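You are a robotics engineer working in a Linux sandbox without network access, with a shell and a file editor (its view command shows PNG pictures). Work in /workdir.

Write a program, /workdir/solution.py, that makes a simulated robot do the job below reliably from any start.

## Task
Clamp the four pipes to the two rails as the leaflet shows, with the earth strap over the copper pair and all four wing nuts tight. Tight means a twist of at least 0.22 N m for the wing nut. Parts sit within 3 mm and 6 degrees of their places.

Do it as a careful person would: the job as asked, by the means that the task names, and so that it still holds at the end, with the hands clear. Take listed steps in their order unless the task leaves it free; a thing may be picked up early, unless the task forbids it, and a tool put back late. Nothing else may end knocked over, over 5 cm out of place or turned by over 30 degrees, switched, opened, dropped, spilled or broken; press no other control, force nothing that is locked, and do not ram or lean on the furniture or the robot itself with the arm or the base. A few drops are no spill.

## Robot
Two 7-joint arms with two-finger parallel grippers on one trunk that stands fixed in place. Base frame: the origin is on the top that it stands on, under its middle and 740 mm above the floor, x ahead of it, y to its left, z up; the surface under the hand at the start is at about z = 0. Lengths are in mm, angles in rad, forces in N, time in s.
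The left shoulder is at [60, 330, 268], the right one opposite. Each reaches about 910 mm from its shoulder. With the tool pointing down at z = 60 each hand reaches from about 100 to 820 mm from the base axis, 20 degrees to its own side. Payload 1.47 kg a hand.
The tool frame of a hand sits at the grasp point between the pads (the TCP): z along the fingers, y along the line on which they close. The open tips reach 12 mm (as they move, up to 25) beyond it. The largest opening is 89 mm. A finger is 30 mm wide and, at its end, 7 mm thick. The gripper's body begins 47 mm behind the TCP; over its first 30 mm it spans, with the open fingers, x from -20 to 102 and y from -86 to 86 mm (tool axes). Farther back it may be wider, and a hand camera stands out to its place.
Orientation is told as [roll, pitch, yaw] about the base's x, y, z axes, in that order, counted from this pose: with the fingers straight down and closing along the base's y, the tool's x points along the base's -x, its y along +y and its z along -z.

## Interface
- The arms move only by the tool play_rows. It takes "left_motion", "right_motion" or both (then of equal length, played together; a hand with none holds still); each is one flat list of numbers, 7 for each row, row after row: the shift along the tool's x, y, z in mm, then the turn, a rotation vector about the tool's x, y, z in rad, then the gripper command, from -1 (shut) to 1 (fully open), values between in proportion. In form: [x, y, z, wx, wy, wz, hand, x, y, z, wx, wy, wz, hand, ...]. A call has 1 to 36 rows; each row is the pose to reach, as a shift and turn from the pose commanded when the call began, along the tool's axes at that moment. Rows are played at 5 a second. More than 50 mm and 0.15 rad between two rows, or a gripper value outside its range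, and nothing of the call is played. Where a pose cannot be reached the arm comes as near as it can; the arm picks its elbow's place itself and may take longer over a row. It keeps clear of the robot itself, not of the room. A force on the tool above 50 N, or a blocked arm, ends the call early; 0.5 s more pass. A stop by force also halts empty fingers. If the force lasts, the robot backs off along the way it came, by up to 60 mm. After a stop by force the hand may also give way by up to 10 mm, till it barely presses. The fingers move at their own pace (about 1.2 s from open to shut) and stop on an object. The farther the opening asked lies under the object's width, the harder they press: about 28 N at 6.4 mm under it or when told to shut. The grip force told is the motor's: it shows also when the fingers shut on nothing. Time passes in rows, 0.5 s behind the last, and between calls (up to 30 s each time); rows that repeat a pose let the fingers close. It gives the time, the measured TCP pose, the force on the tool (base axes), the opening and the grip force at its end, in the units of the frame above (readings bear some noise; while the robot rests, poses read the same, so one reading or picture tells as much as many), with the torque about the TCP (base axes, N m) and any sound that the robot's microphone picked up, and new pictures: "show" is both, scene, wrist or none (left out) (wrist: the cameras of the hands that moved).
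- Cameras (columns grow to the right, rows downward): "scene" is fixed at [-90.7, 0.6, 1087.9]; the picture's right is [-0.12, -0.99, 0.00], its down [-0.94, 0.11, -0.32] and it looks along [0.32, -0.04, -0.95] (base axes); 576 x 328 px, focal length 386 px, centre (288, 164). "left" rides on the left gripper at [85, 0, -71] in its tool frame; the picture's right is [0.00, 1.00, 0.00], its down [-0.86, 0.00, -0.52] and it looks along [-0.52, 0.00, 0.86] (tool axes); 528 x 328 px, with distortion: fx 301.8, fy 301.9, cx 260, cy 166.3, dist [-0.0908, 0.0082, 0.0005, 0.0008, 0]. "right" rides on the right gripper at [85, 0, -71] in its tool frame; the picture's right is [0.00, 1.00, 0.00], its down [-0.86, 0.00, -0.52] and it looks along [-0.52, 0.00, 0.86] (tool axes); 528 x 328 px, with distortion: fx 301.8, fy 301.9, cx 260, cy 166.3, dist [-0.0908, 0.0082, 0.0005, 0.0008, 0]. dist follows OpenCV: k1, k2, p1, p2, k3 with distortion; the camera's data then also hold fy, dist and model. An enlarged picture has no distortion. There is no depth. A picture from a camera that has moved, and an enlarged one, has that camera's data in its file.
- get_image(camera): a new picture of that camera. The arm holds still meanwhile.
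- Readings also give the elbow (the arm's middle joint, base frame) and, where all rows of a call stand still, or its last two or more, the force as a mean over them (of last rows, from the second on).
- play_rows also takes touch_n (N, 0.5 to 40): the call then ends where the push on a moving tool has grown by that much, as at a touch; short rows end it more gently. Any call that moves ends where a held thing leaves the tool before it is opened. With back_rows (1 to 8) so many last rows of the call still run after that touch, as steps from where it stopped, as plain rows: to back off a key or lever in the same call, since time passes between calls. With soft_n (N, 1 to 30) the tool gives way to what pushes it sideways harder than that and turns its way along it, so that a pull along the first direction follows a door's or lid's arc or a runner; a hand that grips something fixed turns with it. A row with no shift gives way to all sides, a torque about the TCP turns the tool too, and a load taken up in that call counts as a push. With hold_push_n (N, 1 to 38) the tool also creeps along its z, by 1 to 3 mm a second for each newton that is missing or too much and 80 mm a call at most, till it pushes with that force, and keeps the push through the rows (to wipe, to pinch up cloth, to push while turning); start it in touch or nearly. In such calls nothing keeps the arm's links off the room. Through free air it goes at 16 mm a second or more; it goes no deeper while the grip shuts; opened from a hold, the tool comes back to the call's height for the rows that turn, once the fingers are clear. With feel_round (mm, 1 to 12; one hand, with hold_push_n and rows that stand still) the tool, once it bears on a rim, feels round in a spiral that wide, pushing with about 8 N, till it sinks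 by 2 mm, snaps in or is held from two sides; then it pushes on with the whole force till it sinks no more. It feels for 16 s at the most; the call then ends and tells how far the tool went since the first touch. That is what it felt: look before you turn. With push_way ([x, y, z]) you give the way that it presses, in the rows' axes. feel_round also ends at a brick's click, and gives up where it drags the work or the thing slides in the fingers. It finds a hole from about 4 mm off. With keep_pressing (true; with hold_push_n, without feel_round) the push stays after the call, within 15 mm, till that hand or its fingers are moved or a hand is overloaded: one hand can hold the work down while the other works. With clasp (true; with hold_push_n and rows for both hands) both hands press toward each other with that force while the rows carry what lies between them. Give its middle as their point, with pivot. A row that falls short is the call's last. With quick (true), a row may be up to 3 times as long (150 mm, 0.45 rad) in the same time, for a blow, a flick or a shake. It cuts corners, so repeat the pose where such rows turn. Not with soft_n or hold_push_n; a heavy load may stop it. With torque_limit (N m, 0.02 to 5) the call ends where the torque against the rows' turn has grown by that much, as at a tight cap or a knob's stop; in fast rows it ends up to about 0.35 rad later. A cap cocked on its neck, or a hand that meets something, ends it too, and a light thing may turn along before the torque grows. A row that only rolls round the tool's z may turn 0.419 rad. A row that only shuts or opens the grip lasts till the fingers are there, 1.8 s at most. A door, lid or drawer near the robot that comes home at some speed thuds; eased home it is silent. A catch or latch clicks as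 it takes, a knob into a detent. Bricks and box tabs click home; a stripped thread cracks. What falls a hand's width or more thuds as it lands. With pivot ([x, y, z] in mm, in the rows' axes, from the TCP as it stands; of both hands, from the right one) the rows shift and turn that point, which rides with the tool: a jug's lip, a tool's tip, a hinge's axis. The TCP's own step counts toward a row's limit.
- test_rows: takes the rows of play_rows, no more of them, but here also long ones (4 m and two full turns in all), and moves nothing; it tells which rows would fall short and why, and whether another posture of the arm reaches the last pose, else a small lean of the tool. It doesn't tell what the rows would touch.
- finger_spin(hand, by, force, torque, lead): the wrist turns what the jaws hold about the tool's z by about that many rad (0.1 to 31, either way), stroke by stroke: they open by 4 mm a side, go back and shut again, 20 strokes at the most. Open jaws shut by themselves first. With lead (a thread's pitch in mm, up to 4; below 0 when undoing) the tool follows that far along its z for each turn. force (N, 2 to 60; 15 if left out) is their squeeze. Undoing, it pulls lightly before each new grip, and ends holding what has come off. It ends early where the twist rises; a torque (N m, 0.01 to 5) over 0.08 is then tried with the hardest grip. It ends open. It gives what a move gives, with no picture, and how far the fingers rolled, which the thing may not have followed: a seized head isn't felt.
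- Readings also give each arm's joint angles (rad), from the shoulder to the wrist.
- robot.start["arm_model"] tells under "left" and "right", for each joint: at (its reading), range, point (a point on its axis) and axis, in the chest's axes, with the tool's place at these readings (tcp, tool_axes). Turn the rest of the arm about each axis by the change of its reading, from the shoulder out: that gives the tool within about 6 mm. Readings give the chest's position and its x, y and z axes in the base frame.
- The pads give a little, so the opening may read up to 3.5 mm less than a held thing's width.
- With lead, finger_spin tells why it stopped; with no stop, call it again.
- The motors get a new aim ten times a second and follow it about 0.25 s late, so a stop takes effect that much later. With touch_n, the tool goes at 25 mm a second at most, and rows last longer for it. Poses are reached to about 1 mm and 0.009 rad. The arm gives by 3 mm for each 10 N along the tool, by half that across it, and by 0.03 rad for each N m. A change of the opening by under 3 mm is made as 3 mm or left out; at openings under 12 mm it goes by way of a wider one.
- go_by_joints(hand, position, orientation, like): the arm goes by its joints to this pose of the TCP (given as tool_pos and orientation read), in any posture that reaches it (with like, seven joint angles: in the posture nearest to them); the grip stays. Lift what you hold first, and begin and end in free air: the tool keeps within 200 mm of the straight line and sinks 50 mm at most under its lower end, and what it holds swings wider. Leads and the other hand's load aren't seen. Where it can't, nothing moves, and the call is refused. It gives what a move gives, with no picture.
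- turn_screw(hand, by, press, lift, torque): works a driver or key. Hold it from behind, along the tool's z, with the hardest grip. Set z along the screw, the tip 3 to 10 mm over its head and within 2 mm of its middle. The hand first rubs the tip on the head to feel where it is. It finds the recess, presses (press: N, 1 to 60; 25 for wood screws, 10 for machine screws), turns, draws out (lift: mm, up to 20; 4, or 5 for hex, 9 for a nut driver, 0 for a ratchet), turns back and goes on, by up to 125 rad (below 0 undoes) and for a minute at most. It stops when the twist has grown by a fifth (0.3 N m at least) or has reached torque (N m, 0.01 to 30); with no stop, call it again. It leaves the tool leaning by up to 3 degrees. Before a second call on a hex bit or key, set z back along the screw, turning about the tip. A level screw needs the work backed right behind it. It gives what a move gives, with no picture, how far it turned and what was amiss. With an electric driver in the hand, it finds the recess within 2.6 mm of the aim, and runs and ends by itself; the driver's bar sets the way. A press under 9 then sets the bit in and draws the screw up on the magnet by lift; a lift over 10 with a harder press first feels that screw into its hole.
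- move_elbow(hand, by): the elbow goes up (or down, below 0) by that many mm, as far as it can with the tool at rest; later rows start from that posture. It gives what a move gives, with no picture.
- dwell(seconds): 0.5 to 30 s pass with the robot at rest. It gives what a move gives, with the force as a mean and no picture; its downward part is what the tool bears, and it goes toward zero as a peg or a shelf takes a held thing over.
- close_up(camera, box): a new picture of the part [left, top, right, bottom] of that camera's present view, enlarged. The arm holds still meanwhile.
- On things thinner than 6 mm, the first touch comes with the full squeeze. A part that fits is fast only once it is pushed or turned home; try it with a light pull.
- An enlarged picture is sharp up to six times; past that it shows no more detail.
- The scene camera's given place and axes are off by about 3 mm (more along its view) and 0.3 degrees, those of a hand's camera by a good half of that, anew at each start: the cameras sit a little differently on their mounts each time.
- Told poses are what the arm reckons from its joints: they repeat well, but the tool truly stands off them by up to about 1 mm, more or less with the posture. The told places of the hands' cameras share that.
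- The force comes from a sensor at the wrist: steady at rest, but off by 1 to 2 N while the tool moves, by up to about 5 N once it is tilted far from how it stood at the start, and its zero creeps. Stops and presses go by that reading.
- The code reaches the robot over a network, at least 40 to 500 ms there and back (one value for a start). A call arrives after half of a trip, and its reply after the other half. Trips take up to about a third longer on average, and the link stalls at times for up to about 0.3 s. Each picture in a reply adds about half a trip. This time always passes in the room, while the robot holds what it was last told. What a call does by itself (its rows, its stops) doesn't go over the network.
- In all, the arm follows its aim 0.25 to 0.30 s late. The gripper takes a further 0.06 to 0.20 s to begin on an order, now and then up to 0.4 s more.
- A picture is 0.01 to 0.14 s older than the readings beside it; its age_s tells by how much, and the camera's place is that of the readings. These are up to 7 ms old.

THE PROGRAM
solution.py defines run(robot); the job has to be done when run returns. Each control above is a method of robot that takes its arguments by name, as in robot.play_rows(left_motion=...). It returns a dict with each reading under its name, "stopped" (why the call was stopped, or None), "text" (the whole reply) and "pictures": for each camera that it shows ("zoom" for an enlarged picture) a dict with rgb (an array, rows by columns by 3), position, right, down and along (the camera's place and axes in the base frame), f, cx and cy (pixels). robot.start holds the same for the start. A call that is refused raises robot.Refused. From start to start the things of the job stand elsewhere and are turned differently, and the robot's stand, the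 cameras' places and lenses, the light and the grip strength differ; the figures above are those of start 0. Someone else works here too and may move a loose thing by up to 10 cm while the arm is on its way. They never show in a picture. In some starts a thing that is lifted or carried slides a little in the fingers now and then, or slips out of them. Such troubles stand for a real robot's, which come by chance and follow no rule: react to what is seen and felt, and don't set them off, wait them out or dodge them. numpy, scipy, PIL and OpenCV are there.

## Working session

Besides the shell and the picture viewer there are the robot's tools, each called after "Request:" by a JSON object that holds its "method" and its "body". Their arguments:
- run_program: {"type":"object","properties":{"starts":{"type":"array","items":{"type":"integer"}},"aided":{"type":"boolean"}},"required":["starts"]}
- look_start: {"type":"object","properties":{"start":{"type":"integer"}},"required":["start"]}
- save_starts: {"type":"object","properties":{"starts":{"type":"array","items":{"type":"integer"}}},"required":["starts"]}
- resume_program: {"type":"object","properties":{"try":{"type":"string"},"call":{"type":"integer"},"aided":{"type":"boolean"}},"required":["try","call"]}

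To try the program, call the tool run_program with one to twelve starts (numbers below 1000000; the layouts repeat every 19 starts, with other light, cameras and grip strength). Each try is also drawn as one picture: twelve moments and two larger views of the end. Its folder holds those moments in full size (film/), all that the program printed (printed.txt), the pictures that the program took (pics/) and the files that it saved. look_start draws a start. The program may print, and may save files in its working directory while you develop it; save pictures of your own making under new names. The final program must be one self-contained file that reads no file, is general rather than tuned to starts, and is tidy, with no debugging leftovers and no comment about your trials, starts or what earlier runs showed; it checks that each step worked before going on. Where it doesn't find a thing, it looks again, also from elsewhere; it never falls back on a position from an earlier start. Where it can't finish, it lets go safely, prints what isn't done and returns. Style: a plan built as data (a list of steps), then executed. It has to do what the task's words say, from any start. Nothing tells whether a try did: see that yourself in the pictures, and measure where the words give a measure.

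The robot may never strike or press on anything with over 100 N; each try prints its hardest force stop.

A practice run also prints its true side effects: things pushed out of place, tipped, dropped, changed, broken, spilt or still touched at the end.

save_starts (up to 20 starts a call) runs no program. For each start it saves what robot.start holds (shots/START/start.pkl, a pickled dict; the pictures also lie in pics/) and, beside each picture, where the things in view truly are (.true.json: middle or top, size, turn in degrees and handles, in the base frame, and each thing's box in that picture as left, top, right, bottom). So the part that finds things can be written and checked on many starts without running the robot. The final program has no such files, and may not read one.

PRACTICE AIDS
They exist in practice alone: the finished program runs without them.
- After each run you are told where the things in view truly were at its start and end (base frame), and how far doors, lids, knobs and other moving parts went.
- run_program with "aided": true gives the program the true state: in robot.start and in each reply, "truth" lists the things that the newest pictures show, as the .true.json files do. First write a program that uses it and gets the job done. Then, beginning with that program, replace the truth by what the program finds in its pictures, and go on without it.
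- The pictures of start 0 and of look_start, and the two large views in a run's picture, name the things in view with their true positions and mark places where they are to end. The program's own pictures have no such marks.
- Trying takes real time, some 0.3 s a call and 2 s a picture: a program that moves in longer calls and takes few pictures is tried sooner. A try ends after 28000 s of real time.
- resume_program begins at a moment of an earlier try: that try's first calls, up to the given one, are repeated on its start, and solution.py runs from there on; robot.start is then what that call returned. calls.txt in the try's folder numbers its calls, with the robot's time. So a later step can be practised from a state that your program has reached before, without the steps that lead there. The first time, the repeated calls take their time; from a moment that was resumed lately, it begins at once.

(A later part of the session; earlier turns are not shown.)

```bash
cd /workdir; cat src/i_job.py | head -330
```

```text
# ---------------------------------------------------------------------------------------------
# Looking, fetching and putting down
# ---------------------------------------------------------------------------------------------

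RELAY_COST, RELEASE, SECTORS, SPIN_OPENING = 4, 7, (210, 180, 150), 50
SLIDES = [*product((-4, 0, 4), (0, 4, 8), (-16, -8, 0, 8, 16)), *product(range(-24, 25, 4), (0,), (0,))]


class Workplace:
    """Both arms and what they know of the room."""

    def __init__(self, robot, kinds):
        self.arms = [Arm(robot, side) for side in ('left', 'right')]
        self.arms[1].other, self.arms[0].other = self.arms
        self.room = Room([arm.chain.shoulder for arm in self.arms])
        self.kinds, self.plates, self.mishaps, self.losses, self.phantoms = kinds, {}, [], [], []
        self.refused, self.detours = [], Counter()

    def wanted(self, kind):
        return self.kinds.count(kind) - sum(part.kind is kind for part in self.room.mounted)

    def user_of(self, step):
        """The arm that is best placed for the step's seat."""
        def drawbacks(arm):
            unable = step.kind is not None and not self.seat_poses(arm, step, plain_hold(step.kind))
            return unable, abs(arm.radius(moved(self.plates[arm], step.seat[:3, 3])) - 450)
        return min(self.plates, key=drawbacks)

    def send(self, arm, goal, final=None):
        (posture,), (able,) = arm.chain.postures(goal, None if final is None else arm.chain.postures(final)[0])
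        return able and travel(arm, self.room.space(), goal, posture)

    def park(self, arm):
        if distance(arm.aim, arm.parking) > 20:
            self.send(arm, arm.parking)

    def move(self, arm, goal, final=None):
        """Take an arm through free air to a pose from which it can go on to the final one; tells whether it did."""
        self.park(arm.other)
        return self.send(arm, goal, final)

    def view(self, arm, target, reach, bearing=None, pitch=25):
        """Bring the camera to where it sees the target, as near to that bearing and pitch as it can get."""
        space, choices = self.room.space(), np.array(list(product(range(0, 360, 20), (30, 15, 0, -15))))
        tools = np.array([viewpoint(target, turned, reach, tipped, above=8) for turned, tipped in choices])
        joints, able = space.reach(arm, tools, round(arm.opening), 16, 30)
        able &= space.in_sight((tools @ CAMERA)[:, :3, 3], target)
        costs = np.abs(choices[:, 1] - pitch) / 15 + strain(arm, joints, arm.opening) + (
            0.5 * np.abs(joints - arm.joints).sum(1) if bearing is None
            else np.abs((choices[:, 0] - bearing + 180) % 360 - 180) / 15)
        return any(self.move(arm, tools[i]) for i in [i for i in np.argsort(costs) if able[i]][:6])

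    def sweep(self, depth):
        """Pictures of the whole table, taken along a line at this depth."""
        pictures = []
        for arm in self.arms[::-1]:
            shoulder = arm.chain.shoulder[1]
            for y in shoulder + np.sign(shoulder) * np.arange(-230, 571, 200):
                outward = 90 * np.sign(y - shoulder)
                if any(self.move(arm, viewpoint((depth, y, 0), b, 450, 21, 10)) for b in (outward, -outward)):
                    pictures += [arm.photo(box) for box in ((0, 0, 330, 215), (198, 0, 528, 215))]
        return pictures

    def survey(self):
        """Find the plate, the rack, the leaflet and the loose parts."""
        for arm in self.arms:
            if arm.aim[2, 3] < 350:
                arm.go(raised(arm.aim, 350 - arm.aim[2, 3]))
        pictures = []
        for depth in (320, 400, 260):
            pictures += self.sweep(depth)
            table = TopView(pictures)
            (plate, _), (rack, _), (leaflet, _) = found = [
                find_fixture(pictures, shape, table.match(pattern, yaws)) for shape, pattern, yaws in (
                    (PLATE, PLATE_PATTERN, range(-90, 90, 5)), (RACK, RACK_PATTERN, range(-90, 90, 5)),
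                    (LEAFLET_FRONT, LEAFLET_PATTERN, range(-45, 45, 3)))]
            if all(borne > least for (_, borne), least in zip(found, (0.55, 0.25, 0.35))):
                break
        else:
            raise Trouble("the plate, the rack and the leaflet didn't all show")
        self.room.fixtures += [(RACK, rack), (LEAFLET, leaflet), (PLATE, plate)]
        for picture in pictures:
            self.take_in(picture, set(self.kinds))
        self.room.clutter = TopView(pictures, self.room.things()).clutter(TALLEST)
        for arm in self.arms[::-1]:
            self.calibrate(arm)

    def calibrate(self, arm):
        """Measure the plate, and how the arm's camera sits, from four sides."""
        plate, pictures = self.room.fixtures[-1][1], []
        middle = moved(plate, (0, 0, 30))
        if arm.radius(middle) > 760:
            return
        outward = np.degrees(np.arctan2(*(middle - arm.chain.shoulder)[1::-1]))
        for bearing, pitch, reach in ((-120, 10, 330), (-40, 25, 300), (40, 0, 330), (130, 15, 300)):
            if self.view(arm, middle, reach, outward + bearing, pitch):
                pictures.append(arm.photo((40, 0, 488, 278)))
        if len(pictures) < 3:
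            return
        mount, plate, borne = calibrate(pictures, PLATE, plate)
        if borne > 0.6:
            plate = max((plate, plate @ turn('z', 180)),
                        key=lambda place: support([match_edges(picture, STUDS, place, 1) for picture in pictures]))
            arm.mount, self.plates[arm], self.room.fixtures[-1] = mount, plate, (PLATE, plate)

    def take_in(self, picture, kinds, every_rest=False):
        """Bring the list of loose parts up to date with a picture."""
        room = self.room
        settled = picture.shown(room.fixtures + [(part.kind.shape, part.place) for part in room.mounted])
        for seen in sorted(spot_parts(picture, kinds, settled, every_rest), key=lambda part: -part.quality):
            rivals = [part for part in room.loose if np.linalg.norm(part.middle - seen.middle) < 18]
            if self.is_likely(seen) and seen.quality > max([DOUBTFUL] + [part.quality for part in rivals]):
                room.loose = [part for part in room.loose if part not in rivals] + [seen]

    def is_likely(self, seen):
        """Whether a sighting is within reach, and neither of the robot, nor of the leaflet, nor of a mistaken thing."""
        if min(arm.radius(seen.middle) for arm in self.arms) > 850:
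            return False
        on_robot = any(np.linalg.norm(seen.middle[:2] - foot[:2, 3]) < 62 for _, foot in self.room.fixtures[:3])
        x, y, _ = moved(inverse(self.room.fixtures[-2][1]), seen.middle)
        mistaken = seen.quality < 0.85 and any(
            part.kind is seen.kind and np.linalg.norm(part.middle - seen.middle) < 12 for part in self.phantoms)
        return not (on_robot or mistaken or (x > 0 and abs(y) < 215))

    def scan(self, kind, spot, bearing):
        """Look at a spot of the table; tells whether a part of this kind has turned up there."""
        def sure():
            return sum(part.kind is kind and part.quality > SURE for part in self.room.loose)
        spot = np.array([*spot[:2], min(40, self.room.space().ground(spot))])
        for arm in sorted(self.arms, key=lambda arm: abs(arm.radius(spot) - 350)):
            if self.view(arm, spot, 330, bearing):
                picture, before = arm.photo((40, 0, 488, 278)), sure()
                self.room.loose = [part for part in self.room.loose if not vanished(picture, part)]
                before = min(before, sure())
                self.take_in(picture, {other for other in self.kinds if self.wanted(other)})
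                if sure() <= before:
                    self.take_in(picture, {kind}, every_rest=True)
                return sure() > before
        return False

    def search(self, kind, near, thorough=False):
        """Look for a part of this kind: around where it may be, where one was lost before, and all over the table."""
        if any(self.scan(kind, near, bearing) for bearing in (None, 0, 120, 240)):
            return
        known = sum(part.kind is kind and part.quality > SURE for part in self.room.loose)
        if known >= self.wanted(kind) and not thorough:
            return
        lost_at = [spot for other, spot in self.losses[::-1] if other is kind and spot is not near]
        spots = lattice((90, 550), span(600, self.room.fixtures[-1][1][1, 3]), (0, 0), 240)
        spots = sorted(spots, key=lambda spot: min(np.linalg.norm((spot - other)[:2]) for other in (near, *lost_at)))
        views = [*product(lost_at[:2], (60, 180, 300)), *product(spots, [None])]
        if not any(self.scan(kind, *view) for view in views):
            self.phantoms.clear()

    def inspect(self, arm, part):
        """Measure a loose part from close by."""
        kind, shape = part.kind, part.kind.shape
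        picture = arm.photo_of(moved(part.place, shape.corners), 18)
        others = picture.shown(self.room.things(without=part))

        def refit(place, slack):
            place, borne = fit([picture], shape, place, slack, 4, others=others)
            return Sighting(kind, place, borne * likeness(picture, shape, place, others))
        seen = refit(part.place, (4, 4, 0.3, 0.5, 0.5, 4))
        if seen.quality < 0.8 or kind is NUT:
            spot = moved(part.place, shape.middle if kind.anchor is None else kind.anchor)
            floor = max(0, moved(part.place, shape.corners)[:, 2].min())
            rival = sight(picture, kind, (*spot[:2], floor * (floor > 2)), 14, range(len(kind.rests)), others)
            seen = max(seen, refit(rival.place, (2, 2, 0.5, 3, 3, 2)), key=lambda option: option.quality)
        if seen.quality < SURE - 0.1 * (part.quality > SURE):
            self.room.loose.remove(part)
            self.phantoms.append(part)
            raise Missing(f"the {kind.name} isn't where it was seen", kind, part.middle)
        part.place, part.quality = seen.place, max(seen.quality, SURE + 0.01)

    def is_refused(self, arm, tool):
        return any(by is arm and distance(tool, other) < 12 and angle_between(tool, other) < 7
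                   for by, other in self.refused)

    def seat_poses(self, arm, step, load, headroom=0.5):
        """Tool poses at which the arm can mount what it holds, with their costs, the best first."""
        if arm not in self.plates:
            return []
        space, seat, grip = self.room.space(), self.plates[arm] @ step.seat, load.grip
        tools = np.array([seat @ turn('z', yaw) @ inverse(load.place) for yaw in step.yaws])
        joints, able = space.reach(arm, tools, grip.width + RELEASE, 0, headroom)
        able &= (lean(tools) < step.lean) & space.reach(arm, raised(tools, 75), grip.width, 6, 3, joints)[1]
        costs = strain(arm, joints, grip.opening) + lean(tools) / 15
        if step.kind is NUT:
            for angle in range(30, step.sweep + 1, 30):
                turned = joints + np.eye(7)[6] * arm.chain.clockwise * np.radians(angle)
                able &= np.abs(turned[:, 6]) < arm.chain.limits[6, 1] - 0.05
                able &= space.fits_hand(tools @ turn('z', angle), SPIN_OPENING, 2, 0.5)
                costs = np.maximum(costs, strain(arm, turned, SPIN_OPENING))
            outward = self.plates[arm][:3, 0] * np.sign(step.seat[0, 3])
            costs += 2 * step.fetch * (1 + tools[:, :3, 0] @ outward)
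        return sorted(((costs[i], tools[i]) for i in np.flatnonzero(able) if not self.is_refused(arm, tools[i])),
                      key=lambda option: option[0])

    def best_grasp(self, step, part):
        """The cheapest way on with this part: straight to the step's seat, by way of a free spot, or a push."""
        space = self.room.space(without=part)
        setback = 4 * sum(np.linalg.norm(spot - part.middle) < 25 for spot in self.mishaps)
        best = None
        for option in self.ranked(space, part, grasps(space, part)):
            if best and option.cost + setback >= best.cost:
                break
            load = Load(part.kind, option.held, option.grip)
            ways = [(RELAY_COST + 2 * self.detours['relay'] + cost, False)
                    for cost, _ in ways_down(load, option.tool @ option.held)[:1]]
            if step.accepts(load):
                ways += [(cost / 2, True) for cost, _ in self.seat_poses(option.arm, step, load)[:1]]
            for cost, direct in ways:
                if not best or option.cost + setback + cost < best.cost:
                    best = replace(option, cost=option.cost + setback + cost, direct=direct)
        limit = best.cost - 2 * self.detours['push'] if best else np.inf
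        strokes = pushes(space, self.arms, part) if push_cost(part) < limit else []
        strokes = sorted((stroke for stroke in strokes if stroke.cost < limit), key=lambda stroke: stroke.cost)
        for first in range(0, len(strokes), 600):
            options = self.ranked(space, part, strokes[first:first + 600])
            if options and options[0].cost < limit:
                return options[0]
        return best

    def ranked(self, space, part, options):
        """The options that an arm can take, the cheapest first."""
        options = [option for arm in self.arms if arm.radius(part.middle) < 850
                   for option in within_reach(arm, space, part, options) if not self.is_refused(arm, option.tool)]
        for option in options:
            option.cost += 1.5 * (not self.is_looking(option, part))
        return sorted(options, key=lambda option: option.cost)

    @staticmethod
    def is_looking(grasp, part):
        look = look_pose(grasp.tool, part.kind.shape, part.place)
        return (distance(grasp.arm.aim, look) < 30 and angle_between(grasp.arm.aim, look) < 25
                and turned_over(grasp.arm.joints) == turned_over(grasp.posture))

    def choose(self, step):
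        """The part of the step's kind that is easiest to take."""
        for searched in (False, True):
            parts = sorted((part for part in self.room.loose if part.kind is step.kind), key=lambda part: -part.quality)
            plans = [(self.best_grasp(step, part), part, rank >= self.wanted(step.kind))
                     for rank, part in enumerate(parts) if rank < self.wanted(step.kind) or part.quality > SURE]
            plans = [(grasp.cost + 30 * (part.quality < SURE) + 40 * spare * (1 - part.quality), part)
                     for grasp, part, spare in plans if grasp]
            if plans:
                return min(plans, key=lambda plan: plan[0])[1]
            if not searched:
                self.refused.clear()
                self.search(step.kind, self.room.fixtures[-1][1][:3, 3], thorough=True)
        raise Trouble(f'no {step.kind.name} is to be had')

    def approach(self, step, part):
        """Bring a hand to where it sees the part and can go on to grasp it."""
        measured = False
        for _ in range(40):
            grasp = self.best_grasp(step, part)
            if grasp is None:
                break
            arm = grasp.arm
            self.park(arm.other)
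            if abs(arm.grip - grasp.grip.opening) > 1:
                arm.set_grip(grasp.grip.opening)
            if measured and self.is_looking(grasp, part):
                if arm.can(grasp.path):
                    return grasp
            elif arm.could(grasp.tool) and self.move(arm, look_pose(grasp.tool, part.kind.shape, part.place), grasp.tool):
                self.inspect(arm, part)
                measured = True
                continue
            self.refused.append((arm, grasp.tool))
        raise Trouble(f'no hand gets at the {part.kind.name}')

    def take(self, step, part):
        """Pick the part up, or push it to where that can be done; gives the grasp."""
        grasp = self.approach(step, part)
        try:
            if grasp.arm.go(grasp.before):
                raise Trouble(f"the hand doesn't get down to the {part.kind.name}")
            (self.push if grasp.held is None else self.pick)(part, grasp)
        except Trouble:
            self.refused.append((grasp.arm, grasp.tool))
            self.mishaps.append(part.middle)
            raise
        return grasp

    def push(self, part, grasp):
        arm, tool, way = grasp.arm, grasp.tool, unit(grasp.push)
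        stop = arm.go(tool, 5, touch_n=3) or arm.go(shift(*grasp.push) @ tool, 5, touch_n=12)
        self.detours['push'] += 1
        slid = max(0, (arm.tool - tool)[:3, 3] @ way)
        behind = shift(*-min(slid, 4) * way) @ raised(arm.aim, 2)
        arm.play([behind, behind @ shift(z=-20), behind @ shift(z=-45)])
        arm.set_grip(SPIN_OPENING)
        self.room.loose.remove(part)
        self.search(part.kind, part.middle + 0.7 * slid * way)
        if stop and slid < 30:
            raise Trouble(f"the {part.kind.name} can't be pushed that way")

    def pick(self, part, grasp):
        arm, grip, tool = grasp.arm, grasp.grip, grasp.tool
        above = tool @ shift(z=-grip.bite - 30)
        on_floor = overlaps(tool[None], part, grip)[0] < 7 and part.kind is NUT
        arm.go(raised(tool, -4 * on_floor), 5, touch_n=2 if on_floor else 4)
        if arm.tool[2, 3] > tool[2, 3] + 3:
            arm.go(above)
            raise Trouble(f'the fingers met something on the way to the {part.kind.name}')
        if on_floor:
            arm.go(raised(arm.aim, 1.2))
        arm.set_grip(0)
        width = arm.opening
        as_planned = -3.6 < width - grip.width < 2.5
        if width < 2 or not (as_planned or (part.kind is NUT and grip is not WING_FLATS)):
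            arm.set_grip(grip.opening)
            arm.go(above)
            raise Trouble(f'the fingers shut on {width:.0f} mm instead of {grip.width:.0f} mm')
        self.room.loose.remove(part)
        arm.load = Load(part.kind, shift(*-between(tool, arm.tool)[:3] * (1, 0, 1)) @ grasp.held, grip, as_planned)
        arm.go(above, 15)
        self.lift_clear(arm)
        self.measure_load(arm)

    def lift_clear(self, arm):
        """Raise the hand until it and its load are free of the things below."""
        tools = np.array([raised(arm.aim, height) for height in range(0, 100, 10)])
        first = np.argmax(self.room.space().fits_hand(tools, round(arm.opening), 6, 10, arm.load))
        if first:
            arm.go(tools[first], 15)
```

```bash
cd /workdir; sed -n 331,700p src/i_job.py; cat src/j_plan.py
```

```text
    @staticmethod
    def measure_load(arm):
        """See how the load lies in the fingers, in which it may have slid or turned."""
        load, shape = arm.load, arm.load.kind.shape
        if load.kind in PIPES or not load.known:
            return 1
        picture = arm.photo_of(moved(arm.tool @ load.place, shape.corners), 8)

        def refit(slide):
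            place, borne = fit([picture], shape, picture.tool @ slide @ load.place, (2, 0.3, 1, 0.3, 2, 0.3), 2.5,
                               picture.tool[:3, :3])
            return inverse(picture.tool) @ place, borne
        held, borne = refit(np.eye(4))
        if borne < 0.75:
            pads = shift(z=tip_length(load.grip.width) - 5)
            rival, better = max((refit(shift(x, 0, z) @ pads @ turn('y', tilt) @ inverse(pads))
                                 for x, z, tilt in SLIDES), key=lambda result: result[1])
            if better > borne + 0.1:
                held, borne = rival, better
        if borne > 0.45:
            load.place = held
        return borne

    @staticmethod
    def let_go(arm, spare):
        """Open the fingers and draw the hand off; gives the part as it was left."""
        load, arm.load = arm.load, None
        part = Sighting(load.kind, arm.tool @ load.place, 0.9)
        arm.set_grip(min(FULL_OPENING, arm.opening + spare))
        if abs(arm.aim[2, 1]) > 0.4:
            arm.go(arm.aim @ shift(z=-30), 10)
        arm.go(raised(arm.aim, 50), 25)
        return part

    def set_down(self, arm, user):
        """Put the load on a free spot of the table, for the user arm to take it from there."""
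        load = arm.load
        ways = [tool for _, tool in ways_down(load, arm.aim @ load.place) if load.known]
        ways.append(set_down_pose(load, downward((0, 0, 0), 0) @ pose(axes=load.place[:3, :3]))[0])
        for tool in (tool for way in ways for tool in set_down_poses(arm, self.room.space(), way, user)[:4]):
            if not (self.move(arm, raised(tool, 45), tool) and arm.can(arm.line(tool))):
                continue
            arm.go(raised(tool, 35))
            arm.go(raised(tool, -8), 3, touch_n=3)
            if arm.tool[2, 3] < tool[2, 3] - 2.5:
                arm.go(raised(tool, -1))
            if arm.tool[2, 3] < tool[2, 3] + 8:
                part = self.let_go(arm, 16)
                part.place = settled(part.kind, part.place)
                self.room.loose.append(part)
                return
            arm.go(raised(tool, 60))
        raise Trouble(f'there is no room to put the {arm.load.kind.name} down')

    def withdraw(self, arm):
        """Put down what the hand still holds, and take it clear of the work."""
        with suppress(Trouble):
            if arm.load:
                self.lift_clear(arm)
                self.set_down(arm, arm)
        with suppress(Trouble):
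            if arm.load:
                arm.go(raised(arm.aim, -arm.aim[2, 3]), 5, touch_n=3)
                self.let_go(arm, 16)
            self.park(arm)


# ---------------------------------------------------------------------------------------------
# Mounting
# ---------------------------------------------------------------------------------------------

THREAD_PITCH, THREAD_START, TIGHT = 1.25, 5, 0.36


def rolled(tool, angle, step, sinking=0.0):
    """Poses that turn the tool clockwise in steps of so many degrees, and go down by so much for each turn."""
    angles = np.linspace(0, angle, int(np.ceil(abs(angle) / step)) + 1)[1:]
    return [tool @ shift(z=sinking * a / 360) @ turn('z', a) for a in angles]


def hemmed_in(place, part):
    """Whether a loose part lies so near the plate that the pipes, once they are on, leave no room for the fingers."""
    corners = moved(inverse(place.room.fixtures[-1][1]) @ part.place, part.kind.shape.corners)
    gap = np.linalg.norm(np.maximum(0, np.abs(corners[:, :2]) - 100), axis=1).min()
    by_column = min(arm.radius(part.middle) for arm in place.arms) < 150
    needed = 25 if part.kind is not NUT or part.place[2, 2] > 0.5 else 130 if by_column else 55
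    return part.kind not in PIPES and part.quality > SURE and gap < needed


def make_room(place, step):
    """Move the parts that the pipes would hem in to free spots."""
    for _ in range(12):
        options = [(place.best_grasp(step, part), part) for part in place.room.loose if hemmed_in(place, part)]
        options = [(grasp.cost, part) for grasp, part in options if grasp]
        if not options:
            return
        arm = place.take(step, min(options, key=lambda option: option[0])[1]).arm
        if arm.load:
            place.set_down(arm, place.user_of(step))


def come_over(place, arm, step, tool, height, back=0):
    """Bring the hand over and behind a pose from which it can do the step; tells whether it got there."""
    over = raised(tool, height)
    joints, able = place.room.space().reach(arm, over @ shift(-back), round(arm.opening), 0, 0)
    if able[0] and self_gaps(arm.chain, joints, arm.opening)[0] > 20:
        over = over @ shift(-back)
    if arm.could(tool) and place.move(arm, over, tool):
        if arm.can(arm.line(tool) + rolled(tool, step.sweep, 20)):
            return True
    place.refused.append((arm, tool))
    return False


def hover(place, arm, step, height, back=0):
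    """Bring the load over and behind its seat; gives the seat, turned as the load is."""
    for _, tool in place.seat_poses(arm, step, arm.load, headroom=-2.5)[:8]:
        if come_over(place, arm, step, tool, height, back):
            return tool @ arm.load.place
    place.refused += [(arm, place.plates[arm] @ step.seat @ turn('z', yaw) @ inverse(arm.load.place)) for yaw in step.yaws]
    raise Trouble(f"the {arm.side} hand doesn't get to the seat")


def sight_studs(place, arm, step, seat):
    """The seat, moved to where the camera sees the studs from both sides of the load."""
    tips, tool = moved(place.plates[arm], step.studs), seat @ inverse(arm.load.place)
    above = raised(tool, step.entry + 25)
    shifts = []
    for tip, side in zip(tips[[0, -1]], (1, -1)):
        eye = (above @ CAMERA)[:3, 3]
        ray = tool[:3, :3] @ (-0.17, 0.22 * side, 1)
        view = shift(*(tip - ray * (tip[2] - eye[2]) / ray[2] - eye)) @ above
        if place.room.space().fits_hand(view, arm.load.grip.width, 6, 6, arm.load) and arm.can(arm.line(view)):
            arm.go(view)
            found, shown = find_stud_end(arm.photo_of(tip[None], 12), tip)
            if shown > 0.45:
                shifts.append(found - tip)
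    return shift(*np.mean(shifts, 0)) @ seat if shifts else seat


def over_seat(arm, seat):
    return arm.carried[2, 3] - seat[2, 3]


def lower(arm, seat, height, to=-3, step=4):
    """Come over the seat at this height, and go on down until the load touches something."""
    tool = seat @ inverse(arm.load.place)
    arm.play(arm.line(raised(tool, height + 14)) + [raised(tool, height + h) for h in (7, 2, 0, 0)])
    arm.go(raised(tool, to), step, touch_n=4)


def check_hold(place, arm, seat):
    """Make sure that the load still lies in the fingers as it did."""
    place.measure_load(arm)
    error = between(seat, arm.carried)
    if np.linalg.norm(error[:2]) > 2.5 or np.degrees(np.linalg.norm(error[3:])) > 3:
        raise Trouble(f'the {arm.load.kind.name} has shifted in the fingers')


def slip_on(place, arm, step):
    """Slip a saddle, a top or the strap over its studs."""
    seat = sight_studs(place, arm, step, hover(place, arm, step, step.entry + 40))
    place.measure_load(arm)
    lower(arm, seat, step.entry + 4)
    if over_seat(arm, seat) > 1.5:
        arm.go(raised(arm.aim, -over_seat(arm, seat) - 3), 3, touch_n=6)
    for push in (6, 12):
        if over_seat(arm, seat) > 1.5:
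            check_hold(place, arm, seat)
        if over_seat(arm, seat) > 1.5:
            arm.press([arm.aim] * 3, push, feel_round=4)
    if over_seat(arm, seat) > 2.5:
        raise Trouble(f'the {step.kind.name} stays {over_seat(arm, seat):.0f} mm over its seat')
    confirm(place, arm, step, seat)


def lay_in(place, arm, step):
    """Lay a pipe in the grooves of its saddles."""
    seat = hover(place, arm, step, 75)
    lower(arm, seat, 38, to=-4)
    for push in (6, 9):
        if over_seat(arm, seat) > 1.5:
            arm.go(raised(arm.aim, -over_seat(arm, seat) - 3), 4, touch_n=push)
    if over_seat(arm, seat) > 15:
        raise Trouble(f'the {step.kind.name} stays {over_seat(arm, seat):.0f} mm over its seat')
    confirm(place, arm, step, seat)


def confirm(place, arm, step, seat):
    """Let go, and see whether the part sits."""
    shape, part = step.kind.shape, place.let_go(arm, RELEASE)
    place.room.loose.append(part)
    look = look_pose(arm.aim, shape, seat)
    if arm.can(arm.line(look)):
        arm.go(look)
    picture = arm.photo_of(moved(seat, shape.corners), 8)
    others = picture.shown(place.room.things(without=part))
    starts, slack = [seat, part.place], (2, 2, 1, 0.5, 0.5, 2)
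    if step.kind in PIPES:
        starts, slack = [seat @ shift(x) for x in (0, -5, 5, -10, 10)], (3, 0.3, 0.05, 0.01, 0.01, 0.3)
    part.place, borne = max((fit([picture], shape, start, slack, 3, seat[:3, :3], others) for start in starts),
                            key=lambda result: result[1])
    error = between(seat, part.place)
    if borne < 0.45 or np.linalg.norm(error[:3]) > 2.7 or np.degrees(np.linalg.norm(error[4:])) > 4.5:
        raise Trouble(f"the {step.kind.name} doesn't sit right")
    place.room.loose.remove(part)
    place.room.mounted.append(part)


def start_nut(place, arm, step):
    """Set a wing nut on its stud, and turn it until the thread holds it against a pull."""
    seat = sight_studs(place, arm, step, hover(place, arm, step, step.entry + 30, back=60))
    place.measure_load(arm)
    lower(arm, seat, step.entry + 4, to=step.entry - THREAD_START - 3, step=1.5)
    if over_seat(arm, seat) > step.entry - THREAD_START + 1.5:
        check_hold(place, arm, seat)
        arm.press([arm.aim] * 3, 5, feel_round=3)
    axis = shift(*arm.carried[:2, 3])
    arm.press([axis @ turn('z', -angle) @ inverse(axis) @ arm.aim for angle in range(8, step.sweep + 1, 8)], 4)
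    height = over_seat(arm, seat)
    if height > step.entry - 2 or not (arm.go(raised(arm.aim, 6), 0.7, touch_n=6) or over_seat(arm, seat) < height + 3):
        raise Trouble("the wing nut doesn't catch the thread")
    place.room.mounted.append(place.let_go(arm, 20))


def find_nut(place, arm, nut, seat):
    """Measure how far a nut on its stud is turned and how high it stands."""
    picture = arm.photo_of(moved(seat, NUT.shape.corners), 14)
    others = picture.shown(place.room.things(without=nut))
    starts = search(picture, NUT.shape, [raised(seat @ turn('z', yaw), height) for yaw in range(0, 180, 6)
                                         for height in np.arange(0, 9.1, 1.5)], 0, 3)
    found, borne = max((fit([picture], NUT.shape, start, (0.05, 1, 2, 0.1, 0.1, 5), 2.5, seat[:3, :3], others)
                        for start in starts), key=lambda result: result[1])
    if borne < 0.55:
        raise Trouble("the wing nut doesn't show on its stud")
    nut.place = found


def grip_wings(arm, path, widest=6.5):
    """Follow the path with open fingers, and shut them on the wings."""
    if arm.play(path + path[-1:] * 2, [SPIN_OPENING] * (len(path) + 1) + [0]) or not 2 < arm.opening < widest:
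        raise Trouble("the fingers don't get hold of the wings")


def turn_down(arm, first, sector, height, idle):
    """Turn a nut that stands so far over its seat until it is tight, by strokes within a sector from the pose first.

    Where that is less than half a turn, the fingers turn the wings the rest of the way as they shut.
    """
    def room():
        return sector + 20 - (heading(first) - heading(arm.aim) + 20) % 360

    for _ in range(24):
        angle = max(1, room())
        path = rolled(arm.aim, angle, 20 if height > 2.5 else 8, THREAD_PITCH * (arm.aim[2, 3] > first[2, 3] + 0.6))
        if arm.play(path + path[-1:] * 2, torque_limit=0.15):
            for _ in range(int(room() / 2.5) + 1):
                arm.play(rolled(arm.aim, 2.5, 2.5) * 2)
                if arm.torque[2] - idle > TIGHT:
                    return
        height -= THREAD_PITCH * (angle + max(0, 180 - sector)) / 360
        centred = shift(*np.clip(arm.force[:2] / 13, -1, 1)) @ arm.aim
        grip_wings(arm, [centred, *rolled(centred, -min(180, sector), 23)], 6.5 + max(0, 180 - sector) / 2)
    raise Trouble("the wing nut doesn't get tight")


def tighten(place, step):
    """Turn a wing nut down its stud until it is tight."""
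    seat = place.room.fixtures[-1][1] @ step.seat
    nut = min((part for part in place.room.mounted if part.kind is NUT), key=lambda part: distance(part.place, seat))
    grasp = Load(NUT, inverse(downward((0, 0, step.entry + 2.5 + tip_length(4)), 0)), WING_FLATS)
    place.room.mounted.remove(nut)
    options = [(cost + 2 * (distance(arm.aim, tool) > 150) + (step.sweep - sector) / 5, arm, tool, sector)
               for arm, sector in product(place.arms, SECTORS)
               for cost, tool in place.seat_poses(arm, replace(step, sweep=sector), grasp)]
    place.room.mounted.append(nut)
    for _, arm, first, sector in sorted(options, key=lambda option: option[0]):
        if come_over(place, arm, replace(step, sweep=sector), first, 35):
            break
    else:
        raise Trouble('no hand gets at the wing nut')
    place.refused.append((arm, first))
    seat = first @ grasp.place
    arm.set_grip(SPIN_OPENING + 10)
    find_nut(place, arm, nut, seat)
    height, idle = nut.place[2, 3] - seat[2, 3], arm.torque[2]
    tool = shift(*(nut.place - seat)[:2, 3], max(0, height - 2)) @ first
    try:
        if arm.go(tool, 5, touch_n=4):
            raise Trouble('the fingers met something on the way to the wings')
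        grip_wings(arm, [tool, *rolled(tool, min(sector, (heading(seat) - heading(nut.place) + 10) % 180 - 10), 23)])
        turn_down(arm, first, sector, height, idle)
    finally:
        arm.set_grip(SPIN_OPENING + 10)
        arm.go(raised(arm.aim, 35), 25)
    find_nut(place, arm, nut, pose(seat[:3, 3], arm.aim[:3, :3]) @ LEVEL)
    if nut.place[2, 3] > seat[2, 3] + 3:
        raise Trouble('the wing nut binds before it is down')
# ---------------------------------------------------------------------------------------------
# The plan
# ---------------------------------------------------------------------------------------------

ATTEMPTS = 20


@dataclass
class Step:
    """A part to mount, with its seat and the tips of its studs in the plate's axes."""
    name: str
    kind: Kind
    work: callable
    seat: np.ndarray
    studs: tuple = ()
    yaws: tuple = (0, 180)
    lean: float = 22
    sweep: int = 0
    fetch: bool = True

    @property
    def entry(self):
        """How far over its seat the part meets the studs."""
        return self.studs[0][2] - self.seat[2, 3]

    def accepts(self, load):
        """Whether a part that is held this way can be mounted."""
        upright = lean(self.seat @ inverse(load.place)) < self.lean
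        return load.kind is self.kind and upright and (load.kind is not NUT or load.grip is WING_FLATS)


def make_plan():
    """The steps in the leaflet's order."""
    saddles, pipes, tops, straps, nuts = [], [], [], [], []
    for saddle, top, (y, tip), offset, pair in ((SMALL_SADDLE, SMALL_TOP, SMALL_STUD, 21, (HOT_PIPE, COLD_PIPE)),
                                                (LARGE_SADDLE, LARGE_TOP, LARGE_STUD, 26, (WASTE_PIPE, WASTE_PIPE))):
        axis = RAIL_TOP - KEY_DEPTH + saddle.shape.high[2] + 1.5
        face = axis + 0.7 + top.shape.high[2]
        studs = [(x, y, tip) for x in RAILS]
        for pipe, side, where in zip(pair, (1, -1), ('left', 'right')):
            pipes.append(Step(f'{pipe.name} in the {where} grooves', pipe, lay_in, shift(0, y + side * offset, axis)))
        if saddle is SMALL_SADDLE:
            straps.append(Step('earth strap over the copper pair', STRAP, slip_on, shift(0, y, face), studs))
            face += STRAP_THICKNESS
        for x, stud, rail in zip(RAILS, studs, ('near', 'far')):
            across = shift(x, y) @ turn('z', 90)
            saddles.append(Step(f'{saddle.name} on the {rail} rail', saddle, slip_on,
                                raised(across, RAIL_TOP - KEY_DEPTH), [stud]))
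            tops.append(Step(f'{top.name} on the {rail} rail', top, slip_on, raised(across, axis + 0.7), [stud]))
            nuts.append(Step(f'wing nut on the {rail} {top.name}', NUT, start_nut, shift(x, y, face), [stud],
                             yaws=range(0, 360, 15), lean=4, sweep=120))
            nuts.append(replace(nuts[-1], name=f'{nuts[-1].name} tight', work=tighten, sweep=SECTORS[0], fetch=False))
    room = Step('room beside the plate', None, make_room, shift(), fetch=False)
    return [*saddles, room, *pipes, *tops, *straps, *nuts]


def carry_out(place, step):
    """Do one step; after trouble look again and try anew."""
    place.refused, place.detours, missing, mountings = [], Counter(), None, 0
    for _ in range(ATTEMPTS):
        try:
            if missing:
                lost, missing = missing, None
                place.losses.append((lost.kind, lost.near))
                place.search(lost.kind, lost.near)
            arm = next((arm for arm in place.arms if arm.load), None)
            if arm:
                place.lift_clear(arm)
            elif not step.fetch:
                return step.work(place, step)
            else:
                grasp = place.take(step, place.choose(step))
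                arm, mountings = grasp.arm, 3 * grasp.direct
            if mountings:
                mountings -= 1
                return step.work(place, arm, step)
            if arm.load:
                if step.kind and not any(place.seat_poses(user, step, plain_hold(step.kind)) for user in place.arms):
                    place.refused.clear()
                place.set_down(arm, place.user_of(step))
                place.detours['relay'] += 1
        except Trouble as trouble:
            print(f'{step.name}: {trouble}')
            missing = trouble if isinstance(trouble, Missing) else None
    if step.kind:
        raise Trouble(f'gave up after {ATTEMPTS} attempts')


def run(robot):
    plan = make_plan()
    place = Workplace(robot, [step.kind for step in plan if step.fetch])
    try:
        place.survey()
        while plan:
            carry_out(place, plan[0])
            print('done:', plan.pop(0).name)
    except Exception as trouble:
        print(f'stopped: {trouble}')
        print('not done:', '; '.join(step.name for step in plan))
    for arm in place.arms:
        place.withdraw(arm)
```

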